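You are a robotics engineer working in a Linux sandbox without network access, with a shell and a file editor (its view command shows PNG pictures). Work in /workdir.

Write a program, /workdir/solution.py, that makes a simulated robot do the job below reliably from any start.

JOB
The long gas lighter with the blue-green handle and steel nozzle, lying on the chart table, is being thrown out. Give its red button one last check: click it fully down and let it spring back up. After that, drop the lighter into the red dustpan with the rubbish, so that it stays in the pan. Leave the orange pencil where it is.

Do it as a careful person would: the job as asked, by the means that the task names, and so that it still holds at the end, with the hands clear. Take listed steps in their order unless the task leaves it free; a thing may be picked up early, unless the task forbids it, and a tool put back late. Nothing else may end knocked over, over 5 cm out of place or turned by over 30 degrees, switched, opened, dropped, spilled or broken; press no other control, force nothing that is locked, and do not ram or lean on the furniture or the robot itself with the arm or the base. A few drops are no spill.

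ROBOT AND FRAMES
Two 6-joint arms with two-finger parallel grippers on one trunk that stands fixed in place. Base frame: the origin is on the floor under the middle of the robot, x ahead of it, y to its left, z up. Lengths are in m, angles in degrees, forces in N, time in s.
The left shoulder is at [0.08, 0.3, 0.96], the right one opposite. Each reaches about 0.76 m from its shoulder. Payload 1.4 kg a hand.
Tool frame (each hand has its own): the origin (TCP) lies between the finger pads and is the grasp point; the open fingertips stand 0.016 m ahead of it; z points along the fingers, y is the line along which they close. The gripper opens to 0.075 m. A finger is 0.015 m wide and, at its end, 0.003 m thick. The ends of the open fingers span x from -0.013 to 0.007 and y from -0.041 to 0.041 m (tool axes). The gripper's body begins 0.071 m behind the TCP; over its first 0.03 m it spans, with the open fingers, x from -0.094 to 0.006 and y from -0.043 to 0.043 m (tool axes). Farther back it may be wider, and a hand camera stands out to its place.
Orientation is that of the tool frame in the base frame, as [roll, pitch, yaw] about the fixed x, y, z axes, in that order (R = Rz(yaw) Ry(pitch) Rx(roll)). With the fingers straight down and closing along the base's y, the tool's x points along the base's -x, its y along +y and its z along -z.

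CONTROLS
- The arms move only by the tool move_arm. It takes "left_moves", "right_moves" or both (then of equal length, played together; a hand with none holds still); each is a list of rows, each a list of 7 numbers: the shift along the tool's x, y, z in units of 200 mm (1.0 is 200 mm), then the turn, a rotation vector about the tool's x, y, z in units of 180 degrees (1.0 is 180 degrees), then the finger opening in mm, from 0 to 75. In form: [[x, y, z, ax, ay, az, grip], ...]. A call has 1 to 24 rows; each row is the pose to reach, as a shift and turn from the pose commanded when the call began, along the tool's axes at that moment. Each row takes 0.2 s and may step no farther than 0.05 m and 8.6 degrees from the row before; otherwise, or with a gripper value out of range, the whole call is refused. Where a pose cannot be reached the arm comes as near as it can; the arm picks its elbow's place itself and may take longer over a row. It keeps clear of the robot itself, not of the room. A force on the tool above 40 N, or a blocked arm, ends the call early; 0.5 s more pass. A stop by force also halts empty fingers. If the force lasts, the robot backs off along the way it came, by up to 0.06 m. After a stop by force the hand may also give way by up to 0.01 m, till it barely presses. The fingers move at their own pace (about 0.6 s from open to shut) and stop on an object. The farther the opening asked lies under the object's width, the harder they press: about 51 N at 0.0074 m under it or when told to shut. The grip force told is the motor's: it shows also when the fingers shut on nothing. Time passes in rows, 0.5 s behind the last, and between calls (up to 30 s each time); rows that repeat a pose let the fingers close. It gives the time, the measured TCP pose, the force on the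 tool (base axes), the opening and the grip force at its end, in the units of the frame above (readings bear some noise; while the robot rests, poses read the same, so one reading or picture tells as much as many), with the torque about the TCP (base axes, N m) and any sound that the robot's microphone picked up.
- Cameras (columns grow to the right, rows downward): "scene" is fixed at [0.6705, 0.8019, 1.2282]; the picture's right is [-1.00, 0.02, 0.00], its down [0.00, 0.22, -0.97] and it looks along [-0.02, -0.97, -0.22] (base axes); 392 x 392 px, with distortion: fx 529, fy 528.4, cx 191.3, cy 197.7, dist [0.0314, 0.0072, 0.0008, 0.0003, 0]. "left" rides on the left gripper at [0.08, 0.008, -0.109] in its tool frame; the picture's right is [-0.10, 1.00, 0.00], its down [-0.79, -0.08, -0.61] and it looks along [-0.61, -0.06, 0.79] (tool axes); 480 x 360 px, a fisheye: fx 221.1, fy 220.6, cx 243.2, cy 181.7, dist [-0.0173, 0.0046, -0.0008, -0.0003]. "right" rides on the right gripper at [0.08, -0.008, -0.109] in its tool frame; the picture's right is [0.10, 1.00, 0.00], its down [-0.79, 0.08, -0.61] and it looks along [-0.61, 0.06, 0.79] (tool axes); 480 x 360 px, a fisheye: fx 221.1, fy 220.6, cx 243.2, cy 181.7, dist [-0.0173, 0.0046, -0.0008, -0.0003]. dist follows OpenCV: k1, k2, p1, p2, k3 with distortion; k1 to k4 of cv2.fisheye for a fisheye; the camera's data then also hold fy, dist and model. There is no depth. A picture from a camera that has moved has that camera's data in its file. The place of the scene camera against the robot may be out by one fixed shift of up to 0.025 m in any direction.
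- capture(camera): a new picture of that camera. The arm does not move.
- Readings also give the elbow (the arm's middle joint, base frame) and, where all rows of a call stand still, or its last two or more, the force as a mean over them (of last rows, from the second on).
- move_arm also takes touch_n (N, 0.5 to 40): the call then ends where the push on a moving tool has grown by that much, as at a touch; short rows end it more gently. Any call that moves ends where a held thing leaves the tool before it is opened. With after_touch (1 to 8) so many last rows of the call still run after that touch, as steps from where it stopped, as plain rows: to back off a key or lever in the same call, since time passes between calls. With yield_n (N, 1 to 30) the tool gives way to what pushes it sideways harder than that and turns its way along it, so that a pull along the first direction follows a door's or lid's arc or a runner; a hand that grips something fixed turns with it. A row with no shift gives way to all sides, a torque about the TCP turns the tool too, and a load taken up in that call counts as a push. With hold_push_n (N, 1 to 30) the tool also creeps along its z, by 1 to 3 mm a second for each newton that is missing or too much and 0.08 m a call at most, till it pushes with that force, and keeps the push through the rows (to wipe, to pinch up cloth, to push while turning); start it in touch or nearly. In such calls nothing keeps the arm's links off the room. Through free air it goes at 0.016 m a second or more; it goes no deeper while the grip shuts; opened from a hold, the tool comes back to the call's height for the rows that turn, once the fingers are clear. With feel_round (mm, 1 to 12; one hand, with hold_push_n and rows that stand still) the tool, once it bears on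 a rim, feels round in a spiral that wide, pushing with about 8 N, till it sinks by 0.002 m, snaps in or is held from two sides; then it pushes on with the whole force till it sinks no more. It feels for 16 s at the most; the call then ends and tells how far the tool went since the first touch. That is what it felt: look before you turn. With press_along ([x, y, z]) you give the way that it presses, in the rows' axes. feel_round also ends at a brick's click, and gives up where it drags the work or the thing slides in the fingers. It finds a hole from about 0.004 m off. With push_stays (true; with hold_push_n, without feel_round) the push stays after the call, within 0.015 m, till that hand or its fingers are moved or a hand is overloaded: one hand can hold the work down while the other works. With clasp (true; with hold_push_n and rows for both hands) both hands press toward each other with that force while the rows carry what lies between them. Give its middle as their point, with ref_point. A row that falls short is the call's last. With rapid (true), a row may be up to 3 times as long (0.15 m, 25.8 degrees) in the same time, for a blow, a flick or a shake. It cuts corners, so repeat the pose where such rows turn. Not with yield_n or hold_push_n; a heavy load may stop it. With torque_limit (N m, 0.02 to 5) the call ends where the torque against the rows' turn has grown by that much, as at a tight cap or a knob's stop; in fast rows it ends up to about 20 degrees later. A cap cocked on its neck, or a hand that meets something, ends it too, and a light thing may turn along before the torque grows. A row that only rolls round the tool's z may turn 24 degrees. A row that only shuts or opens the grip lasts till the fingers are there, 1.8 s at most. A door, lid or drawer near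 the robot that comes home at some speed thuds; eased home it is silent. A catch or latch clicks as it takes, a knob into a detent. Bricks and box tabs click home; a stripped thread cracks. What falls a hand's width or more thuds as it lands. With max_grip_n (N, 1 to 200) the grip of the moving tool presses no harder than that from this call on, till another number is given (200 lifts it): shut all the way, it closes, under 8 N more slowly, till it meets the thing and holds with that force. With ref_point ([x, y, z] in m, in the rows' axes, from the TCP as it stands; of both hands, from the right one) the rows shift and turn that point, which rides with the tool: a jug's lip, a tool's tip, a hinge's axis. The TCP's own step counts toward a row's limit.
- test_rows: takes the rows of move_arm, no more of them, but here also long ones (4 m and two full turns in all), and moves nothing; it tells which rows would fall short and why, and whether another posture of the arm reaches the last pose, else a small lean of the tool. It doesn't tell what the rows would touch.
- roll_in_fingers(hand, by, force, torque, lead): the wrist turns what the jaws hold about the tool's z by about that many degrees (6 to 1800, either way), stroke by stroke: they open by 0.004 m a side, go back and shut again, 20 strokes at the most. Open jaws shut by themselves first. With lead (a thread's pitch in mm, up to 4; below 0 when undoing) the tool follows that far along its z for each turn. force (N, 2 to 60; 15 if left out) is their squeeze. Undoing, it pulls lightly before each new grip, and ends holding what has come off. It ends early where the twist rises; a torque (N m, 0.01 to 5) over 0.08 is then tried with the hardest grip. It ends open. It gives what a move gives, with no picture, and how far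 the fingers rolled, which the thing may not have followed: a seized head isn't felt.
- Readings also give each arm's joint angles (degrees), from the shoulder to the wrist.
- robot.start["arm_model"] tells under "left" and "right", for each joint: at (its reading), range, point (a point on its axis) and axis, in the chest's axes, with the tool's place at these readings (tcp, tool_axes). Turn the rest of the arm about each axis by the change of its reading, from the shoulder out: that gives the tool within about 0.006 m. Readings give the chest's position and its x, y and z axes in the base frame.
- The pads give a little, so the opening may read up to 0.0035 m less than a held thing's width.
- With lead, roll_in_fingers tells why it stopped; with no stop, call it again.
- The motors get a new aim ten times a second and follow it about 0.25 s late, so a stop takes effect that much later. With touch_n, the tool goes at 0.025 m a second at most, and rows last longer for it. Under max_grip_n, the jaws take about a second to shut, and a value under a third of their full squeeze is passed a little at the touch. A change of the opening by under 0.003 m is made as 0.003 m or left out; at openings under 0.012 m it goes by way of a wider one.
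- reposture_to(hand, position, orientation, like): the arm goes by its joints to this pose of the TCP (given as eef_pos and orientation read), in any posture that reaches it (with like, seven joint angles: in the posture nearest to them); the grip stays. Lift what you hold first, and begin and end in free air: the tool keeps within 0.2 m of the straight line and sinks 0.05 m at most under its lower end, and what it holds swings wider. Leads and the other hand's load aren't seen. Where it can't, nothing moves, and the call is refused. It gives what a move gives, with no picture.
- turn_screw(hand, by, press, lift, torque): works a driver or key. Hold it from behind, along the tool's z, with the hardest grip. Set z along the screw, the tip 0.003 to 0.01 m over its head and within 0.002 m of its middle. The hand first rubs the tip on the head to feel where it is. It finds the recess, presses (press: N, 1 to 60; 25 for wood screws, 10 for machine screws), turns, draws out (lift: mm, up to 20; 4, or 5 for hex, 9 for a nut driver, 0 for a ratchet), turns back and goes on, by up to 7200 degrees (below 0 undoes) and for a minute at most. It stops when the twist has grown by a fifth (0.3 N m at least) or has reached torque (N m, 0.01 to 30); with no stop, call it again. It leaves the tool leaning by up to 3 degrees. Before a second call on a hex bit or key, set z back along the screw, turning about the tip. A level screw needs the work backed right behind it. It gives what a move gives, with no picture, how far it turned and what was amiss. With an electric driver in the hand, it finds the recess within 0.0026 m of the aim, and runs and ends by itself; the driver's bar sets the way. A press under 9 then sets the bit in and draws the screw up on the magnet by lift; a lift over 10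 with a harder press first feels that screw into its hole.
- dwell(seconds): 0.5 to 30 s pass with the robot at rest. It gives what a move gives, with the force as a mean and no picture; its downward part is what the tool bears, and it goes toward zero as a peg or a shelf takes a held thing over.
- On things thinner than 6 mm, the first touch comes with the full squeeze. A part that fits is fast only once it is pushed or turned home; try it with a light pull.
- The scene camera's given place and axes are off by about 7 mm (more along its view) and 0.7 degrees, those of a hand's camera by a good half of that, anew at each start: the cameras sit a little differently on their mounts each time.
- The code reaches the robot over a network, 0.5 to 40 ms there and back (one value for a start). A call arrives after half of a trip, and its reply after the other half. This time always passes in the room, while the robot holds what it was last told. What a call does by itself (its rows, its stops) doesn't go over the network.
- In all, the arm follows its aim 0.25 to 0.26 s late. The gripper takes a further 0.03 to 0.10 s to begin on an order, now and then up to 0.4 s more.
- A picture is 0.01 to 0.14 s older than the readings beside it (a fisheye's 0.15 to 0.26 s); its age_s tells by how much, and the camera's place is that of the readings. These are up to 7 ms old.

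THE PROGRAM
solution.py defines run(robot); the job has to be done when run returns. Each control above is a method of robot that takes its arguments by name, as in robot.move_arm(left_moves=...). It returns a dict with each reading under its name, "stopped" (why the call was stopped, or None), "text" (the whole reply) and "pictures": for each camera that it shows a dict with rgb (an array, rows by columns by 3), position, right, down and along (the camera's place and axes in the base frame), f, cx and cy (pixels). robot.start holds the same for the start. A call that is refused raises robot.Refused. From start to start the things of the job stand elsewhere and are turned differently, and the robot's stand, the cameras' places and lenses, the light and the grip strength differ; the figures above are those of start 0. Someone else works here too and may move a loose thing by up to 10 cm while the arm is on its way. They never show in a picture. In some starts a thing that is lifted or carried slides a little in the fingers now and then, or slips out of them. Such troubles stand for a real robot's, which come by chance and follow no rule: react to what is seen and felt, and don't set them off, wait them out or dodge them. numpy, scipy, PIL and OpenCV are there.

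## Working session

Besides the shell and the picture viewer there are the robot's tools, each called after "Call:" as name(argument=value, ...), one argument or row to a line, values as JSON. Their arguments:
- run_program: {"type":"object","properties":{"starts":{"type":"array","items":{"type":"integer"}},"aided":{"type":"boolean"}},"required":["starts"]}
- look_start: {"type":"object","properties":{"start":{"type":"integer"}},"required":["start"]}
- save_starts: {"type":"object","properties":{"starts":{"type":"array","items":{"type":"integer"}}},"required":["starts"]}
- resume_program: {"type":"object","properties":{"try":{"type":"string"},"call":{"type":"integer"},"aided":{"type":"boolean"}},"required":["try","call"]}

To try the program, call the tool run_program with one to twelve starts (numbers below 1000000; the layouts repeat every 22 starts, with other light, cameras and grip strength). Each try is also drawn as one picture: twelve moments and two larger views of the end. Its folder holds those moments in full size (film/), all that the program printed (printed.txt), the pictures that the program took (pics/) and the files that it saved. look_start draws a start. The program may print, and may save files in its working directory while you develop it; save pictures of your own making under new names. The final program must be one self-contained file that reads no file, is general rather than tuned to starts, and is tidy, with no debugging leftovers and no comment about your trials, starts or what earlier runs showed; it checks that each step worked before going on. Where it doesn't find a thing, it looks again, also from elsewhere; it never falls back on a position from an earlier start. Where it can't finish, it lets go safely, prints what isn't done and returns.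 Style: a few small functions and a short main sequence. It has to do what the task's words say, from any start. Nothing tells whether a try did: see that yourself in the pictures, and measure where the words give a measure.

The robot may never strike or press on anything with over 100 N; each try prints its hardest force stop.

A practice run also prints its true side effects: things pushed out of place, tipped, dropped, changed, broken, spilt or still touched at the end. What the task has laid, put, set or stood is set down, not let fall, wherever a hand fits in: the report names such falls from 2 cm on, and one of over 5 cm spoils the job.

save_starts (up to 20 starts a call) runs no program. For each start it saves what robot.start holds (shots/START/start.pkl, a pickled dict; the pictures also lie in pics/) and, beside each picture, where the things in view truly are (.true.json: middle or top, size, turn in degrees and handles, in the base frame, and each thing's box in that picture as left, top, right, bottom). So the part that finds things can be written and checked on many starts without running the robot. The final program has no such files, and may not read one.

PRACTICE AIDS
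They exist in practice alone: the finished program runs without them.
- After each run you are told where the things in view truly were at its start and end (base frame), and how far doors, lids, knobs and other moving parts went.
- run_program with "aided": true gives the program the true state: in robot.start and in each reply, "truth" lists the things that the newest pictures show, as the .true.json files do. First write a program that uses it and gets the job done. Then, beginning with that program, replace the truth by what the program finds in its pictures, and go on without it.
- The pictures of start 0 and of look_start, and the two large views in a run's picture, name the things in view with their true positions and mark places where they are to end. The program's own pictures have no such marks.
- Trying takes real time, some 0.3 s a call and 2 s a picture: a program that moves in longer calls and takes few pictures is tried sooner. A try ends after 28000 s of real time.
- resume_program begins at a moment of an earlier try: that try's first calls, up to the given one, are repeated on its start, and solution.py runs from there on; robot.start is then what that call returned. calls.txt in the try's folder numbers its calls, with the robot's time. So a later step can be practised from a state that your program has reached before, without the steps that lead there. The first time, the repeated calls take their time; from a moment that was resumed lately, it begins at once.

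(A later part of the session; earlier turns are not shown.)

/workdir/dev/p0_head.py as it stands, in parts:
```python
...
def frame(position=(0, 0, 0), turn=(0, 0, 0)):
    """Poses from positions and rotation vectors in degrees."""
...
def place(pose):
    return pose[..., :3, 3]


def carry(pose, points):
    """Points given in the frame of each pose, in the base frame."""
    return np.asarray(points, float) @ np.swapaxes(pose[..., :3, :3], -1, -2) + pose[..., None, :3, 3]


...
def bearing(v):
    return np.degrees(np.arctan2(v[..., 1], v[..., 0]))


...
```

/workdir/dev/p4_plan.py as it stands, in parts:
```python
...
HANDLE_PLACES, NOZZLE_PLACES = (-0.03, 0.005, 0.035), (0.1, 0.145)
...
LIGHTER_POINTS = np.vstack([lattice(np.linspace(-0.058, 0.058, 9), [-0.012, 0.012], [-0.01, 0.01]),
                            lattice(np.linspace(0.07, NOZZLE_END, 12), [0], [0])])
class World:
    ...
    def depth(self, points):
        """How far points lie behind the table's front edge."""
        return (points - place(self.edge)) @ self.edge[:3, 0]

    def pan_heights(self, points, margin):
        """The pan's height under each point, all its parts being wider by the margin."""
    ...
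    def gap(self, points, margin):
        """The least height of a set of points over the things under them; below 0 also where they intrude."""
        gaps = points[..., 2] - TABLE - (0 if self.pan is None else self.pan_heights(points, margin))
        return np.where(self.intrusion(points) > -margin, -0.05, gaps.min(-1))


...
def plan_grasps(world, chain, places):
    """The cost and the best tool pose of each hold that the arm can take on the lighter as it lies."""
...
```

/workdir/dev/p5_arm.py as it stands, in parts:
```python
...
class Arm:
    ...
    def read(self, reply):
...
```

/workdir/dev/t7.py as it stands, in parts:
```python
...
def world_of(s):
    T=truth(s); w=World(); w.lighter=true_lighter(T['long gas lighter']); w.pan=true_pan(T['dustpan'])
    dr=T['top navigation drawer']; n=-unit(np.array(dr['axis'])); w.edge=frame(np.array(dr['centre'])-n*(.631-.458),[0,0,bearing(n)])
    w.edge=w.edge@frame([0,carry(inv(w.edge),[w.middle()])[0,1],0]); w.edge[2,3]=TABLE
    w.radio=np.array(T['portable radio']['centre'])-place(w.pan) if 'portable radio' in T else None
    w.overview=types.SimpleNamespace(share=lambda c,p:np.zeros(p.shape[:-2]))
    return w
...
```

```bash
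cd /workdir/dev; cat > t43.py <<'EOF'
exec(open('t7.py').read().split("def one(s)")[0])
def options(w): return [(c,a,g) for a in A for c,g in plan_grasps(w,a.chain,HANDLE_PLACES[:2]+NOZZLE_PLACES)]
def one(s):
    w=world_of(s); rng=np.random.default_rng(s); L0=w.lighter; res=[]
    for share in (0,0.5):
        cs=[]
        while len(cs)<40:
            c=place(L0)+share*rng.random()*2*(place(w.pan)-place(L0))*[1,1,0]+rng.normal(0,0.035,3)*[1,1,0]
            w.lighter=frame(c,[0,0,bearing(L0[:3,0])+rng.normal(0,25+80*share)])
            P=carry(w.lighter,LIGHTER_POINTS)
            if w.depth(P[:36]).min()<0 or (share==0 and w.gap(P,0)<0): continue
            o=options(w); cs.append((min([x[0] for x in o],default=np.inf),w.pan_heights(P,0).max()>0))
        c,t=np.array(cs).T; res.append((c,t))
    return res
if __name__=='__main__':
    with mp.Pool(2) as P: R=P.map(one,range(22),1)
    for s,r in enumerate(R): print(s,*[f"none {np.isinf(c).mean():.2f} >20 {(c>20).mean():.2f} >10 {(c>10).mean():.2f} |" for c,t in r])
    for k in (0,1):
        c=np.concatenate([r[k][0] for r in R]); t=np.concatenate([r[k][1] for r in R])>0
        print('all',np.isinf(c).mean(),(c>20).mean(),(c>10).mean(),'touching pan',t.mean(),'none of them',np.isinf(c[t]).mean() if t.any() else 0,'none of others',np.isinf(c[~t]).mean())
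EOF
time python t43.py
```

```text
0 none 0.00 >20 0.00 >10 0.00 | none 0.38 >20 0.38 >10 0.47 |
1 none 0.00 >20 0.00 >10 0.00 | none 0.33 >20 0.33 >10 0.35 |
2 none 0.00 >20 0.00 >10 0.00 | none 0.23 >20 0.23 >10 0.30 |
3 none 0.00 >20 0.03 >10 0.05 | none 0.15 >20 0.17 >10 0.25 |
4 none 0.00 >20 0.00 >10 0.00 | none 0.30 >20 0.30 >10 0.47 |
5 none 0.00 >20 0.00 >10 0.00 | none 0.28 >20 0.38 >10 0.55 |
6 none 0.00 >20 0.00 >10 0.00 | none 0.20 >20 0.20 >10 0.38 |
7 none 0.00 >20 0.00 >10 0.00 | none 0.12 >20 0.15 >10 0.30 |
8 none 0.00 >20 0.00 >10 0.00 | none 0.23 >20 0.33 >10 0.45 |
9 none 0.00 >20 0.00 >10 0.00 | none 0.25 >20 0.25 >10 0.30 |
10 none 0.00 >20 0.00 >10 0.00 | none 0.35 >20 0.42 >10 0.57 |
11 none 0.00 >20 0.00 >10 0.00 | none 0.12 >20 0.12 >10 0.35 |
12 none 0.00 >20 0.00 >10 0.00 | none 0.05 >20 0.05 >10 0.07 |
13 none 0.00 >20 0.00 >10 0.00 | none 0.38 >20 0.42 >10 0.53 |
14 none 0.00 >20 0.00 >10 0.00 | none 0.25 >20 0.25 >10 0.47 |
15 none 0.00 >20 0.00 >10 0.00 | none 0.12 >20 0.12 >10 0.12 |
16 none 0.03 >20 0.07 >10 0.07 | none 0.33 >20 0.50 >10 0.62 |
17 none 0.00 >20 0.00 >10 0.00 | none 0.28 >20 0.30 >10 0.47 |
18 none 0.00 >20 0.00 >10 0.00 | none 0.25 >20 0.25 >10 0.30 |
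19 none 0.00 >20 0.00 >10 0.00 | none 0.15 >20 0.17 >10 0.35 |
20 none 0.00 >20 0.00 >10 0.00 | none 0.03 >20 0.07 >10 0.33 |
21 none 0.00 >20 0.00 >10 0.00 | none 0.25 >20 0.25 >10 0.33 |
all 0.0011363636363636363 0.004545454545454545 0.005681818181818182 touching pan 0.03295454545454545 none of them 0.0 none of others 0.0011750881316098707
all 0.22727272727272727 0.25681818181818183 0.3795454545454545 touching pan 0.7022727272727273 none of them 0.32362459546925565 none of others 0.0
real	0m25.052s
user	0m42.748s
sys	0m4.564s
```

```bash
cd /workdir/dev; cat t34.py; grep -n "held\|^hold\|find teal\|TROUBLE" ../runs/021_start145/notes.txt | cut -c1-120 | tail -22; grep -n "held\|^hold\|find teal\|TROUBLE\|in pan" ../runs/021_start159/notes.txt | cut -c1-120 | sed -n 28,62p
```

```text
__name__='x'
exec(open('t32.py').read())
for run,held0,seq in holds(sys.argv[1:]):
    held=held0; line=f'{run} x{round(1000*held0[0,3])}'
    for view,cur in seq:
        held=inv(follow_held(view, view.tool@inv(held)))@view.tool
        r=rel(held0,held)
        if abs(inv(held0)[1,2])>.7: line+=' | side '+fmt(rotvec(held0@inv(held)))+fmt(1000*place(held0@inv(held)))
        else: line+=f' | {cur[0]:.0f},{cur[1][2]:.0f} -> {r[0]:.0f},{r[1][2]:.0f}'
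    print(line)
40:hold 27.30 [40.7 -0.  11.3] [ 56.1   0.  171. ]
43:STOPPED stopped in row 5 (right hand): the held thing left the tool; the commanded pose is now the measured one
44:TROUBLE the right arm was stopped (stopped in row 5 (right hand): the held thing left the tool; the commanded pose is
47:find teal (0.80 1.00 0.00 1.12 (1.15 1.00 0) [543.1  36.6 892. ] -90.39)
53:find teal (0.77 1.00 0.00 1.07 (1.09 1.40 0) [535.4  45.3 892. ] -92.51)
68:held 0.69 0.89 0.00 [  4.4   0.1 -23.4] [  0.6 -27.7  -0.5]
69:hold 27.30 [46.2 -0.  13.8] [ 94.9   0.  152.9]
72:STOPPED stopped in row 4 (right hand): the held thing left the tool; the commanded pose is now the measured one
73:TROUBLE the right arm was stopped (stopped in row 4 (right hand): the held thing left the tool; the commanded pose is
76:find teal (0.83 1.00 0.16 1.15 (1.02 0.10 2) [481.2   0.1 894. ] -97.11)
82:find teal (0.97 0.91 0.84 1.35 (1.20 0.80 2) [481.    3.8 894. ] -96.55)
95:held 0.88 0.71 0.95 [ 2.2 -5.  -0.9] [-0.7  0.1  1.7]
96:hold 23.30 [-30.2  -0.    7.6] [ 29.1   0.  177.6]
99:STOPPED stopped in row 3 (right hand): the held thing left the tool; the commanded pose is now the measured one
100:TROUBLE the right arm was stopped (stopped in row 3 (right hand): the held thing left the tool; the commanded pose i
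103:find teal (0.94 1.00 1.00 1.49 (1.38 0.70 1) [450.7  35.4 894. ] -57.26)
109:find teal (0.95 0.85 0.47 1.22 (1.17 0.50 1) [447.6  33.1 894. ] -58.09)
122:held 1.00 0.41 0.00 [0.8 1.9 0. ] [ 1.  -0.4  0.8]
123:hold 23.30 [3.7 0.  7.5] [ 0.  -8.3  0. ]
126:held 1.00 0.41 0.00 [ 0.2 -0.7 -0.2] [-0.2 -0.   0.1]
127:hold 23.30 [3.5 0.  8.2] [ 0.  -8.3  0. ]
134:find teal (0.81 0.93 0.53 1.20 (1.27 0.60 1) [693.7 -74.5 894. ] -43.92)
104:find teal None
109:find teal (0.77 1.00 0.00 1.09 (1.12 0.70 1) [220.  574.4 894. ] 143.56)
114:find teal (0.95 0.79 1.00 1.30 (1.37 0.50 0) [235.1 556.7 892. ] 137.62)
115:in pan [-160.5 -137.6 -106.3] [309.7 399.8 522.9]
120:find teal (0.88 1.00 0.74 1.42 (1.47 0.60 0) [229.4 556.  892. ] 138.23)
137:held 0.69 0.53 0.95 [ 2.3 -0.5 -1.3] [-0.3 -0.2  0.6]
138:hold 27.40 [-37.1   0.   11.8] [  0.  -35.7   0. ]
141:STOPPED stopped in row 2 (left hand): the held thing left the tool; the commanded pose is now the measured one
142:TROUBLE the left arm was stopped (stopped in row 2 (left hand): the held thing left the tool; the commanded pose is 
145:find teal None
150:find teal (0.80 1.00 0.00 1.16 (1.21 0.40 1) [236.8 514.2 894. ] 116.60)
155:find teal (0.89 0.56 0.00 0.77 (0.94 0.10 0) [249.4 544.9 892. ] -65.32)
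156:in pan [-142.9 -199.  -275.7] [335.7 261.6 160.3]
161:find teal (0.80 1.00 0.00 1.15 (1.18 0.40 1) [238.4 524.8 894. ] 116.48)
166:find teal None
171:find teal None
174:find teal (0.73 1.00 0.00 1.04 (1.15 1.80 2) [240.9 533.9 894. ] 112.60)
175:in pan [-176.1 -117.7  -37.9] [277.2 349.4 447.9]
179:find teal (0.80 1.00 0.00 1.12 (1.10 0.80 0) [247.1 537.1 892. ] 115.53)
183:find teal (0.80 1.00 0.00 1.03 (0.90 2.00 0) [247.5 536.4 892. ] -63.92)
187:find teal (0.79 0.95 0.00 1.05 (1.10 1.40 0) [244.3 538.6 892. ] -64.53)
201:held 0.69 0.72 0.00 [ 0.3  0.2 -0.6] [-0.3  1.4  0.3]
202:hold 27.20 [-31.9  -0.    6.6] [  16.4   -0.  -179.3]
205:held 0.71 0.74 0.00 [ 2.7  0.6 -3. ] [1.2 6.1 0.5]
206:hold 27.20 [-35.4  -0.    5.8] [  25.8   -0.  -178.1]
207:in pan [-26.6  41.4 134.4] [-40.   21.3 105. ]
209:STOPPED stopped in row 4 (left hand): the held thing left the tool; the commanded pose is now the measured one
210:TROUBLE the left arm was stopped (stopped in row 4 (left hand): the held thing left the tool; the commanded pose is 
213:find teal (0.77 1.00 0.00 1.12 (1.21 0.90 1) [687.6 530.6 894. ] -72.53)
214:in pan [ 55.8  -9.  -97.4] [ -56.2 -122.9 -214.1]
216:TROUBLE no hand can bring the lighter to the pan
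219:find teal (0.79 1.00 0.00 1.14 (1.21 0.30 2) [691.4 528.  894. ] -73.09)
220:in pan [ 58.5  -6.6 -95.4] [ -55.7 -122.2 -213. ]
222:TROUBLE no hand can bring the lighter to the pan
225:find teal (0.75 1.00 0.00 1.11 (1.21 0.30 1) [691.4 528.9 894. ] -73.23)
```

```bash
cd /workdir/dev; ls; wc -l p*.py; cat build.sh
```

```text
ba.py
bak0
bak1
bak2
base0.py
bench.py
brief.sh
btn.py
build.sh
cam.py
clr.py
cmdlog.py
col.py
e1.py
e2.py
e40.py
e41.py
e42.py
e43.py
e44.py
e45.py
e46.py
e47.py
ed.py
fin.py
kin.py
lagfit.py
lagfit2.py
lagfit3.py
lastviews.py
load.py
lv.py
moved.py
p0_head.py
p1_shapes.py
p2_vision.py
p2b_room.py
p3_chain.py
p4_plan.py
p5_arm.py
p6_survey.py
p7_job.py
p9_debug.py
piv.py
rect.py
sheet.py
slips.py
snd.py
st.py
stiff.py
t1.py
t10.py
t11.py
t12.py
t13.py
t14.py
t15.py
t16.py
t17.py
t18.py
t19.py
t2.py
t20.py
t21.py
t22.py
t23.py
t24.py
t25.py
t26.py
t27.py
t28.py
t29.py
t3.py
t30.py
t31.py
t32.py
t33.py
t34.py
t35.py
t36.py
t37.py
t38.py
t39.py
t4.py
t40.py
t41.py
t42.py
t43.py
t5.py
t6.py
t7.py
t7b.py
t8.py
t9.py
util.py
x1.py
x2.py
x3.py
x4.py
x5.py
x_bal.py
zoom.py
   90 p0_head.py
   87 p1_shapes.py
  255 p2_vision.py
   33 p2b_room.py
   78 p3_chain.py
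  272 p4_plan.py
  120 p5_arm.py
  150 p6_survey.py
  188 p7_job.py
   14 p9_debug.py
   17 piv.py
 1304 total
#!/bin/bash
cd /workdir/dev
P="p0_head.py p1_shapes.py p2_vision.py p2b_room.py p3_chain.py p4_plan.py p5_arm.py p6_survey.py p7_job.py"
if [ "$1" = final ]; then cat $P | grep -v '#dbg$' > ../solution.py; else cat $P p9_debug.py $2 > ../solution.py; fi
python -m py_compile ../solution.py && wc -l ../solution.py
```

```bash
cd /workdir/dev; cat p0_head.py p1_shapes.py p2_vision.py
```

```text
"""Click the gas lighter's button once, then put the lighter into the dustpan.

Things are found by fitting their outlines to camera pictures. Poses are 4 x 4 matrices in the base frame.
"""
import contextlib
import functools
import itertools

import cv2
import numpy as np
from scipy.optimize import least_squares
from scipy.spatial.transform import Rotation

TABLE = 0.88
UP = np.array([0.0, 0.0, 1.0])


LOG = [] #dbg
def fmt(x): #dbg
    if isinstance(x, (tuple, list)): return '(' + ' '.join(map(fmt, x)) + ')' #dbg
    if isinstance(x, np.ndarray): return np.array2string(x, precision=1, suppress_small=True, max_line_width=200) #dbg
    return f'{x:.2f}' if isinstance(x, (float, np.floating)) else str(x) #dbg
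def note(*a): LOG.append(('note', ' '.join(map(fmt, a)))) #dbg
class Trouble(Exception):
    """A step could not be done."""


# ---------------------------------------------------------------- geometry

def unit(v):
    return v / np.maximum(np.linalg.norm(v, axis=-1, keepdims=True), 1e-12)


def dot(a, b):
    return (a * b).sum(-1)


def frame(position=(0, 0, 0), turn=(0, 0, 0)):
    """Poses from positions and rotation vectors in degrees."""
    position, turn = np.broadcast_arrays(np.asarray(position, float), np.asarray(turn, float))
    pose = np.zeros(position.shape[:-1] + (4, 4))
    axes = Rotation.from_rotvec(np.radians(turn).reshape(-1, 3)).as_matrix()
    pose[..., :3, :3] = axes.reshape(turn.shape + (3,))
    pose[..., :3, 3] = position
    pose[..., 3, 3] = 1
    return pose


def about(axis, degrees):
    return frame(turn=np.multiply.outer(degrees, np.eye(3)["xyz".index(axis)]))


def inv(pose):
    return np.linalg.inv(pose)


def place(pose):
    return pose[..., :3, 3]


def carry(pose, points):
    """Points given in the frame of each pose, in the base frame."""
    return np.asarray(points, float) @ np.swapaxes(pose[..., :3, :3], -1, -2) + pose[..., None, :3, 3]


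def raised(pose, height):
    return frame(np.multiply.outer(height, UP)) @ pose


def rotvec(pose):
    return np.degrees(Rotation.from_matrix(pose[:3, :3]).as_rotvec())


def alike(pose, other, shift, turn):
    change = inv(pose) @ other
    return np.linalg.norm(place(change)) < shift and np.linalg.norm(rotvec(change)) < turn


def bearing(v):
    return np.degrees(np.arctan2(v[..., 1], v[..., 0]))


def lattice(*axes):
    return np.array(list(itertools.product(*axes)), float)


def ramp(value, low, high):
    return np.clip((value - low) / (high - low), 0, 1)


# ---------------------------------------------------------------- shapes

# The lighter's frame: origin in the middle of the handle, x towards the nozzle, z through the button.
HANDLE = np.array([0.060, 0.014, 0.012])
BUTTON = np.array([0.035, 0.0, 0.019])
NOZZLE_END = 0.195
# The pan's frame: origin on the table under the middle of the floor, x towards the lip.
PAN_BACK, PAN_KNEE, PAN_STEP, PAN_LIP, PAN_GRIP = -0.086, -0.037, 0.087, 0.130, -0.213
PAN_SIDE, PAN_HEIGHT, PAN_TOP, STEP_HEIGHT = 0.1225, 0.047, 0.064, 0.009
FINGERTIP = np.array([0.001, 0.0, 0.016])


def rounded_box(half, radius):
    ball = unit(lattice([0.01, 0.6, 1], [0.01, 0.6, 1], [0.01, 0.6, 1]))
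    return (lattice([-1, 1], [-1, 1], [-1, 1])[:, None] * (half - radius + radius * ball)).reshape(-1, 3)


def disc(radius, count=16):
    angles = np.linspace(0, 2 * np.pi, count, endpoint=False)
    return radius * np.stack([np.cos(angles), np.sin(angles), 0 * angles], -1)


def mirrored(points):
    return np.vstack([points, np.multiply(points, [1, -1, 1])])


NOZZLE = np.vstack([disc(0.005, 8)[:, ::-1] + [x, 0, 0] for x in (HANDLE[0], NOZZLE_END)])


def hand_parts(opening):
    """Convex parts of the gripper in the tool frame."""
    blade = np.array([[0.007, 0.003, 0.016], [-0.005, 0.003, 0.016], [0.007, 0.022, -0.05], [-0.06, 0.022, -0.04],
                      [0.007, 0.022, -0.07], [-0.06, 0.022, -0.07]])
    root = lattice([-0.094, -0.045], [0.022], [-0.04, -0.07])
    fingers = [(np.vstack([part, part * [1, 0, 1]]) + [0, opening / 2, 0]) * [1, side, 1]
               for part in (blade, root) for side in (1, -1)]
    body = lattice([-0.094, 0.007], [-0.045, 0.045], [-0.06, -0.09])
    barrel = np.vstack([disc(0.03, 8) + [-0.044, 0, z] for z in (-0.09, -0.15, -0.2)])
    return fingers + [body, barrel]


def in_pan(pan, lighter):
    """Whether the handle lies over the pan's floor and the nozzle is not far out."""
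    x, y, _ = carry(inv(pan) @ lighter, lattice([-0.025, 0.068, NOZZLE_END], [0], [0])).T
    note('in pan', 1000 * x, 1000 * y) #dbg
    outside = np.max([PAN_BACK - x, x - [PAN_LIP, PAN_STEP, PAN_LIP], np.abs(y) - PAN_SIDE], 0)
    return (outside < [0, 0, 0.04]).all()


class Thing:
    """What a thing looks like: convex parts with their colours, and weighted probes for a coarse search."""

    def __init__(self, colour, parts, probes, least_score, rests, span):
        self.colour, self.parts, self.least_score, self.rests, self.span = colour, parts, least_score, rests, span
        self.probes = [(np.array(points, float), colour, weight) for points, colour, weight in probes]


LIGHTER = Thing(
    "teal",
    parts=[(rounded_box(HANDLE, 0.0075), "handle", 0.004),
           (np.vstack([disc(0.008) + BUTTON, disc(0.008) + BUTTON - 0.003 * UP]), "red", 0.003)],
    probes=[(lattice(np.linspace(-0.052, 0.018, 8), [-0.007, 0.007], [0]), "teal", 1.0),
            (lattice([0.052], [-0.007, 0.007], [0]), "teal", 0.2),
            (disc(0.003, 4) + BUTTON - 0.002 * UP, "button", 0.3),
            (lattice(np.linspace(0.08, 0.18, 6), [0], [0]), "pale", 0.1),
            (lattice([-0.05, -0.02, 0.02, 0.05], [-0.03, 0.03], [-0.01]), "teal", -0.6),
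            (lattice([-0.08, 0.08], [0], [0]), "teal", -0.4)],
    least_score=0.6,
    rests=[frame([0, 0, HANDLE[2]])] + [frame([0, 0, HANDLE[1]], [roll, 0, 0]) for roll in (90, -90)],
    span=0.03)

PAN = Thing(
    "red",
    parts=[(mirrored([[PAN_BACK, PAN_SIDE, 0], [PAN_BACK, PAN_SIDE, PAN_HEIGHT], [PAN_KNEE, PAN_SIDE, PAN_HEIGHT],
                      [PAN_LIP, PAN_SIDE, 0]]), "pan", 0.008),
           (mirrored([[PAN_STEP, 0.119, STEP_HEIGHT], [PAN_STEP, 0.119, 0.002], [PAN_LIP, 0.12, 0]]), "dark", 0.008)],
    probes=[(lattice(np.linspace(-0.07, 0.07, 5), np.linspace(-0.105, 0.105, 7), [0.005]), "red", 0.7),
            (lattice(np.linspace(-0.195, -0.105, 5), [0], [0.047]), "red", 0.15),
            (lattice([0.1, 0.118], np.linspace(-0.1, 0.1, 6), [0.004]), "dark", 0.45),
            (lattice([0.1, 0.118, 0.15], np.linspace(-0.1, 0.1, 6), [0.004]), "red", -0.4),
            (lattice([-0.06, 0, 0.06], [-0.15, 0.15], [0.025]), "red", -0.3),
            (lattice([-0.12], [-0.1, -0.05, 0.05, 0.1], [0.04]), "red", -0.3)],
    least_score=0.42,
    rests=[frame()],
    span=0.09)


# ---------------------------------------------------------------- seeing

def colour_masks(rgb):
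    """Soft masks, 0 to 1, of the colours that matter, and each pixel's tint."""
    r, g, b = np.moveaxis(cv2.GaussianBlur(rgb, (0, 0), 0.7) + 3, -1, 0)
    brightest = np.maximum(r, g)
    teal = ramp(g / r, 1.1, 1.24) * ramp(b / g, 0.62, 0.74) * ramp(b / g, 1.35, 1.2)
    red = ramp((g - b) / np.maximum(r - b, 1), 0.36, 0.26) * ramp(g / r, 0.75, 0.62)
    pale = ramp((brightest - b) / (brightest + 15), 0.41, 0.28) * (1 - teal)
    dark = pale * ramp(brightest, 175, 140)
    return dict(teal=teal, red=red, pale=pale, dark=dark, tint=np.dstack([g / r, b / r]),
                handle=0.62 * ramp(g / r, 0.76, 0.92) + 0.38 * ramp(g / r, 1.02, 1.3),
                button=red * ramp(r / g, 1.7, 2.6),
                pan=np.minimum(red + dark, 1),
                yellow=ramp((g - b) / r, 0.42, 0.5) * ramp(g / r, 0.66, 0.72))


def sample(image, pixels):
    flat = np.clip(pixels, -9, 9999).reshape(-1, 2).astype(np.float32)
    rows = np.resize(flat, (len(flat) // 1000 + 1, 1000, 2))
    values = cv2.remap(image, rows, None, cv2.INTER_LINEAR).reshape((-1,) + image.shape[2:])
    return values[:len(flat)].reshape(pixels.shape[:-1] + image.shape[2:])


class View:
    """A picture with its camera, and the mask of the pixels that nothing of the robot is known to hide."""

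    def __init__(self, picture):
        self.rgb = np.asarray(picture["rgb"], np.float32)
        self.masks = colour_masks(self.rgb)
        axes = Rotation.from_matrix(np.array([picture[k] for k in ("right", "down", "along")]).T)
        self.pose = frame(picture["position"], np.degrees(axes.as_rotvec()))
        self.focal = np.array([picture["f"], picture.get("fy", picture["f"])])
        self.centre = np.array([picture["cx"], picture["cy"]])
        self.fisheye = picture.get("model") == "fisheye"
        self.bend = [*np.array(picture.get("dist", np.zeros(4)))[3 if self.fisheye else 1::-1], 1]
        lit = cv2.blur(self.rgb.max(-1), (3, 3)) > 8 if self.fisheye else np.ones(self.rgb.shape[:2])
        self.clear = cv2.erode(lit.astype(np.float32), np.ones((5, 5)), borderValue=0)

    def pixels(self, points):
        v = (points - place(self.pose)) @ self.pose[:3, :3]
        r = np.maximum(np.hypot(v[..., 0], v[..., 1]), 1e-9)
        t = np.arctan2(r, v[..., 2]) if self.fisheye else r / np.maximum(v[..., 2], 1e-6)
        return v[..., :2] * (t * np.polyval(self.bend, np.minimum(t * t, 2)) / r)[..., None] * self.focal + self.centre

    def rays(self, pixels):
        d = (pixels - self.centre) / self.focal
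        t = s = np.maximum(np.linalg.norm(d, axis=-1), 1e-9)
        for _ in range(4):
            t = s / np.polyval(self.bend, t * t)
        t = t if self.fisheye else np.arctan(t)
        return np.concatenate([d * (np.sin(t) / s)[..., None], np.cos(t)[..., None]], -1) @ self.pose[:3, :3].T

    def on_level(self, pixels, height):
        rays = self.rays(pixels)
        return place(self.pose) + rays * ((height - self.pose[2, 3]) / np.minimum(rays[..., 2:], -1e-3))

    def outline(self, corners, spacing):
        """Points round the silhouette of a convex body, and the direction of the edge at each."""
        rays = unit(corners - place(self.pose))
        middle = unit(rays.mean(0))
        across = unit(np.cross(middle, self.pose[:3, 0] + 0.3 * self.pose[:3, 1]))
        flat = rays @ np.stack([across, np.cross(middle, across)], -1) / np.maximum(rays @ middle, 0.02)[:, None]
        ring = corners[cv2.convexHull((1000 * flat).astype(np.float32), returnPoints=False).ravel()]
        edges = np.roll(ring, -1, 0) - ring
        ends = np.cumsum(np.linalg.norm(edges, axis=1))
        steps = np.arange(spacing / 2, ends[-1], spacing)
        which = np.searchsorted(ends, steps)
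        along = unit(edges[which])
        return ring[which] + edges[which] - along * (ends[which] - steps)[:, None], along

    def hide(self, corners, margin=3):
        polygon = self.pixels(self.outline(corners, 0.003)[0])
        polygon = np.clip(polygon, -2000, 2000).round().astype(np.int32)
        cv2.fillPoly(self.clear, [polygon], 0)
        cv2.polylines(self.clear, [polygon], True, 0, 2 * margin)

    def hide_lighter(self, pose):
        for part in (LIGHTER.parts[0][0], NOZZLE):
            self.hide(carry(pose, part), 8)

    def colour(self, name, points):
        """The colour's strength at points in space, and whether they are in view."""
        pixels = self.pixels(points)
        return sample(self.masks[name], pixels), sample(self.clear, pixels)

    def share(self, name, points):
        """The share of each set of points that is seen to have the colour."""
        return np.multiply(*self.colour(name, points)).mean(-1)


def edges_near(view, pose, part, reach):
    """For points on a part's outline: the pixel where its colour really ends, and whether there is such a pixel."""
    corners, colour, spacing = part
    points, along = view.outline(carry(pose, corners), spacing)
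    pixels = view.pixels(points)
    normals = unit(view.pixels(points + 1e-4 * along) - pixels)[:, ::-1] * [1, -1]
    steps = np.arange(-reach - 2.5, reach + 2.6, 0.5)
    lines = pixels[:, None] + normals[:, None] * steps[:, None]
    windows = np.lib.stride_tricks.sliding_window_view
    inside, clear = (windows(sample(image, lines), 11, 1) for image in (view.masks[colour], view.clear))
    drop = (inside[..., :5].mean(-1) - inside[..., 6:].mean(-1)) * clear.min(-1)
    best = (drop - 0.25 * np.abs(steps[5:-5]) / reach).argmax(1)
    found = drop[np.arange(len(best)), best] > 0.3
    edge = pixels + normals * steps[5:-5][best, None]
    profile = sample(view.rgb, edge[:, None] + normals[:, None] * np.linspace(-2.5, 2.5, 11)[:, None])
    contrast = profile[:, :1] - profile[:, -1:]
    share = np.clip(dot(profile - profile[:, -1:], contrast) / (dot(contrast, contrast) + 1), 0, 1)
    edge += normals * (0.5 * share.sum(1) - 2.75)[:, None]
    seen = clear[:, len(steps) // 2 - 5].min(-1) > 0.9
    return carry(inv(pose), points), edge, normals, found & seen, seen


class Sighting:
    """A thing's pose fitted to one picture; `doubt` gives the weighted misfit to what is known beforehand."""

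    def __init__(self, view, thing, pose, doubt):
        self.view, self.pose = view, pose
        scale = view.focal[0] / np.linalg.norm(place(pose) - place(view.pose))
        for reach in np.maximum(scale * thing.span * np.array([0.3, 0.25, 0.15, 0.08, 0, 0]), 2.5):
            per_part = [edges_near(view, self.pose, part, reach) for part in thing.parts]
            points, edge, normals, found, seen = (np.concatenate(column) for column in zip(*per_part))

            def miss(step):
                return dot(view.pixels(carry(self.moved(step), points)) - edge, normals)

            def cost(step):
                error = miss(step)[found]
                return np.r_[0.7 * error / (1 + (error / (0.35 * reach)) ** 2) ** 0.35, doubt(self.moved(step))]

            step = least_squares(cost, np.zeros(6), max_nfev=12).x
            good = found & (np.abs(miss(step)) < 1.3)
            self.pose = self.moved(step)
        self.seen = seen.mean()
        self.match = good.sum() / max(seen.sum(), 1)
        self.detail = good[len(per_part[0][0]):].mean()

    def moved(self, step):
        return self.pose @ frame(step[:3] / 1000, step[3:])


def lying(view, rest, pan):
    """The misfit of a pose to a thing that lies level with the pan, or else with the table as the camera has it."""
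    def doubt(pose):
        ground = pose @ inv(rest)
        if pan:
            ground = inv(pan.pose) @ ground
            return np.r_[np.degrees(ground[:2, 2]) / 2, (ground[2, 3] - 0.001) / 0.003]
        height = carry(inv(ground), [place(view.pose)])[0, 2]
        return np.r_[np.degrees(ground[:2, 2]) / 3, (height - view.pose[2, 3] + TABLE) / 0.008]
    return doubt


def levelled(pose, rest):
    return frame([*pose[:2, 3], TABLE], [0, 0, bearing(pose[:3, 0])]) @ rest


def guesses(view, thing):
    """The best coarse poses of a thing on the table: one for each large patch of its colour within reach."""
    mask = (view.masks[thing.colour] * view.clear > 0.5).astype(np.uint8)
    count, labels, stats, _ = cv2.connectedComponentsWithStats(mask)
    shifts = np.linspace(-thing.span, thing.span, 9)
    grid = lattice(shifts, shifts, range(0, 360, 10))
    found = []
    for label in 1 + np.argsort(-stats[1:, cv2.CC_STAT_AREA])[:8]:
        spot = np.median(view.on_level(np.argwhere(labels == label)[:, ::-1], TABLE + 0.015), 0)
        if stats[label, cv2.CC_STAT_AREA] < 30 or spot[0] < 0.05 or np.hypot(*spot[:2]) > 1.15:
            continue
        grounds = frame([*spot[:2], TABLE] + grid * [1, 1, 0], grid * [0, 0, 1])
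        for rest in thing.rests:
            score = 0
            for points, colour, weight in thing.probes:
                strength, clear = view.colour(colour, carry(grounds @ rest, points))
                score = score + weight * (clear * (1.3 * strength - 0.3 if weight > 0 else strength)).mean(-1)
            turned = np.cos(np.radians(grid[:, 2] - grid[score.argmax(), 2])) < 0
            found += [(score[k], grounds[k] @ rest, rest) for k in (score.argmax(), (score * turned).argmax())]
    return sorted(found, key=lambda guess: -guess[0])


def find(view, thing, pan=None):
    """The thing as it lies on the table in this picture, or None."""
    sightings = []
    for score, pose, rest in guesses(view, thing)[:4]:
        if score > thing.least_score:
            sighting = Sighting(view, thing, pose, lying(view, rest, pan))
            sighting.level = levelled(sighting.pose, rest)
            misfit = np.linalg.norm(lying(view, rest, pan)(sighting.pose))
            sighting.merit = sighting.match * sighting.seen + 0.3 * score + 0.15 * sighting.detail - 0.02 * misfit
            sighting.dbg = (round(float(score), 2), round(float(misfit), 1), [r is rest for r in thing.rests].index(True)) #dbg
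            if sighting.match > 0.6 and sighting.seen > 0.45:
                sightings.append(sighting)
    best = max(sightings, key=lambda s: s.merit, default=None) #dbg
    note('find', thing.colour, best and (best.match, best.seen, best.detail, best.merit, best.dbg, 1000 * place(best.level), bearing(best.level[:3, 0]))) #dbg
    return max(sightings, key=lambda sighting: sighting.merit, default=None)


def find_both(view):
    pan = find(view, PAN)
    return find(view, LIGHTER, pan if pan and pan.merit > 1 else None), pan


def near(view, thing, pose, shift, turn):
    """The thing's outline fitted from a pose that may be off by about that shift and turn."""
    def doubt(other):
        change = inv(pose) @ other
        return np.r_[place(change) / shift, rotvec(change) / turn]
    return Sighting(view, thing, pose, doubt)


def follow_lighter(view, pose):
    """The pose of the lying lighter, seen again from closer by."""
    sighting = near(view, LIGHTER, pose, 0.008, 3)
    note('track', sighting.match, sighting.seen, sighting.detail, 1000 * place(inv(pose) @ sighting.pose), rotvec(inv(pose) @ sighting.pose)) #dbg
    LOG.append(('fit', 'teal', sighting.pose)) #dbg
    if sighting.match < 0.6 or sighting.seen < 0.2:
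        raise Trouble("the lighter has moved")
    return sighting.pose


def follow_held(view, pose):
    """The pose of the held lighter, which may have slid and swung between the pads."""
    slides = frame(np.outer([0, 0.012, 0.006, 0.006, 0.01, 0.01], UP), np.outer([0, 0, -15, 15, -28, 28], [0, 1, 0]))
    sightings = [near(view, LIGHTER, start, 0.008, 5) for start in view.tool @ slides @ inv(view.tool) @ pose]
    best = max(sightings, key=lambda s: s.match + s.detail / 4 - 0.007 * np.linalg.norm(rotvec(inv(pose) @ s.pose)))
    note('held', best.match, best.seen, best.detail, 1000 * place(inv(pose) @ best.pose), rotvec(inv(pose) @ best.pose)) #dbg
    LOG.append(('fit', 'teal', best.pose)) #dbg
    return best.pose if best.match > 0.45 and best.seen > 0.2 else pose


def follow_pan(view, pose):
    """The pose of the pan, seen past the held lighter; it is sought all round its last place."""
    starts = pose @ frame(np.vstack([disc(0, 1), disc(0.045, 6), disc(0.09, 12)]))
    sightings = [s for s in (near(view, PAN, start, 0.02, 4) for start in starts) if s.match > 0.6 and s.seen > 0.2]
    if not sightings:
        raise Trouble("the pan is not where it was")
    best = max(sightings, key=lambda s: (s.match - 0.5) * s.seen)
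    note('pan', best.match, best.seen, 1000 * place(inv(pose) @ best.pose), rotvec(inv(pose) @ best.pose)); LOG.append(('fit', 'red', best.pose)) #dbg
    return best.pose


def fingertips(views, expected_pixels):
    """Pixels of the two open fingertips: the top of what is colourless in all the pictures."""
    chroma = np.max([np.ptp(view.rgb, axis=-1) for view in views], 0)
    tips = []
    for expected in expected_pixels:
        left, top = np.round(expected - [22, 22]).astype(int)
        window = cv2.resize(cv2.GaussianBlur(chroma[top:top + 60, left:left + 45], (0, 0), 0.6), None, fx=4, fy=4)
        level = np.percentile(window, [8, 60]) @ [0.55, 0.45]
        _, labels, stats, _ = cv2.connectedComponentsWithStats((window < level).astype(np.uint8))
        finger = np.argwhere(labels == 1 + stats[1:, cv2.CC_STAT_AREA].argmax())
        apex = finger[finger[:, 0] <= finger[:, 0].min() + 8]
        tips.append([left + (apex[:, 1].mean() - 1.5) / 4, top + (apex[:, 0].min() - 2) / 4])
    return np.array(tips)
```

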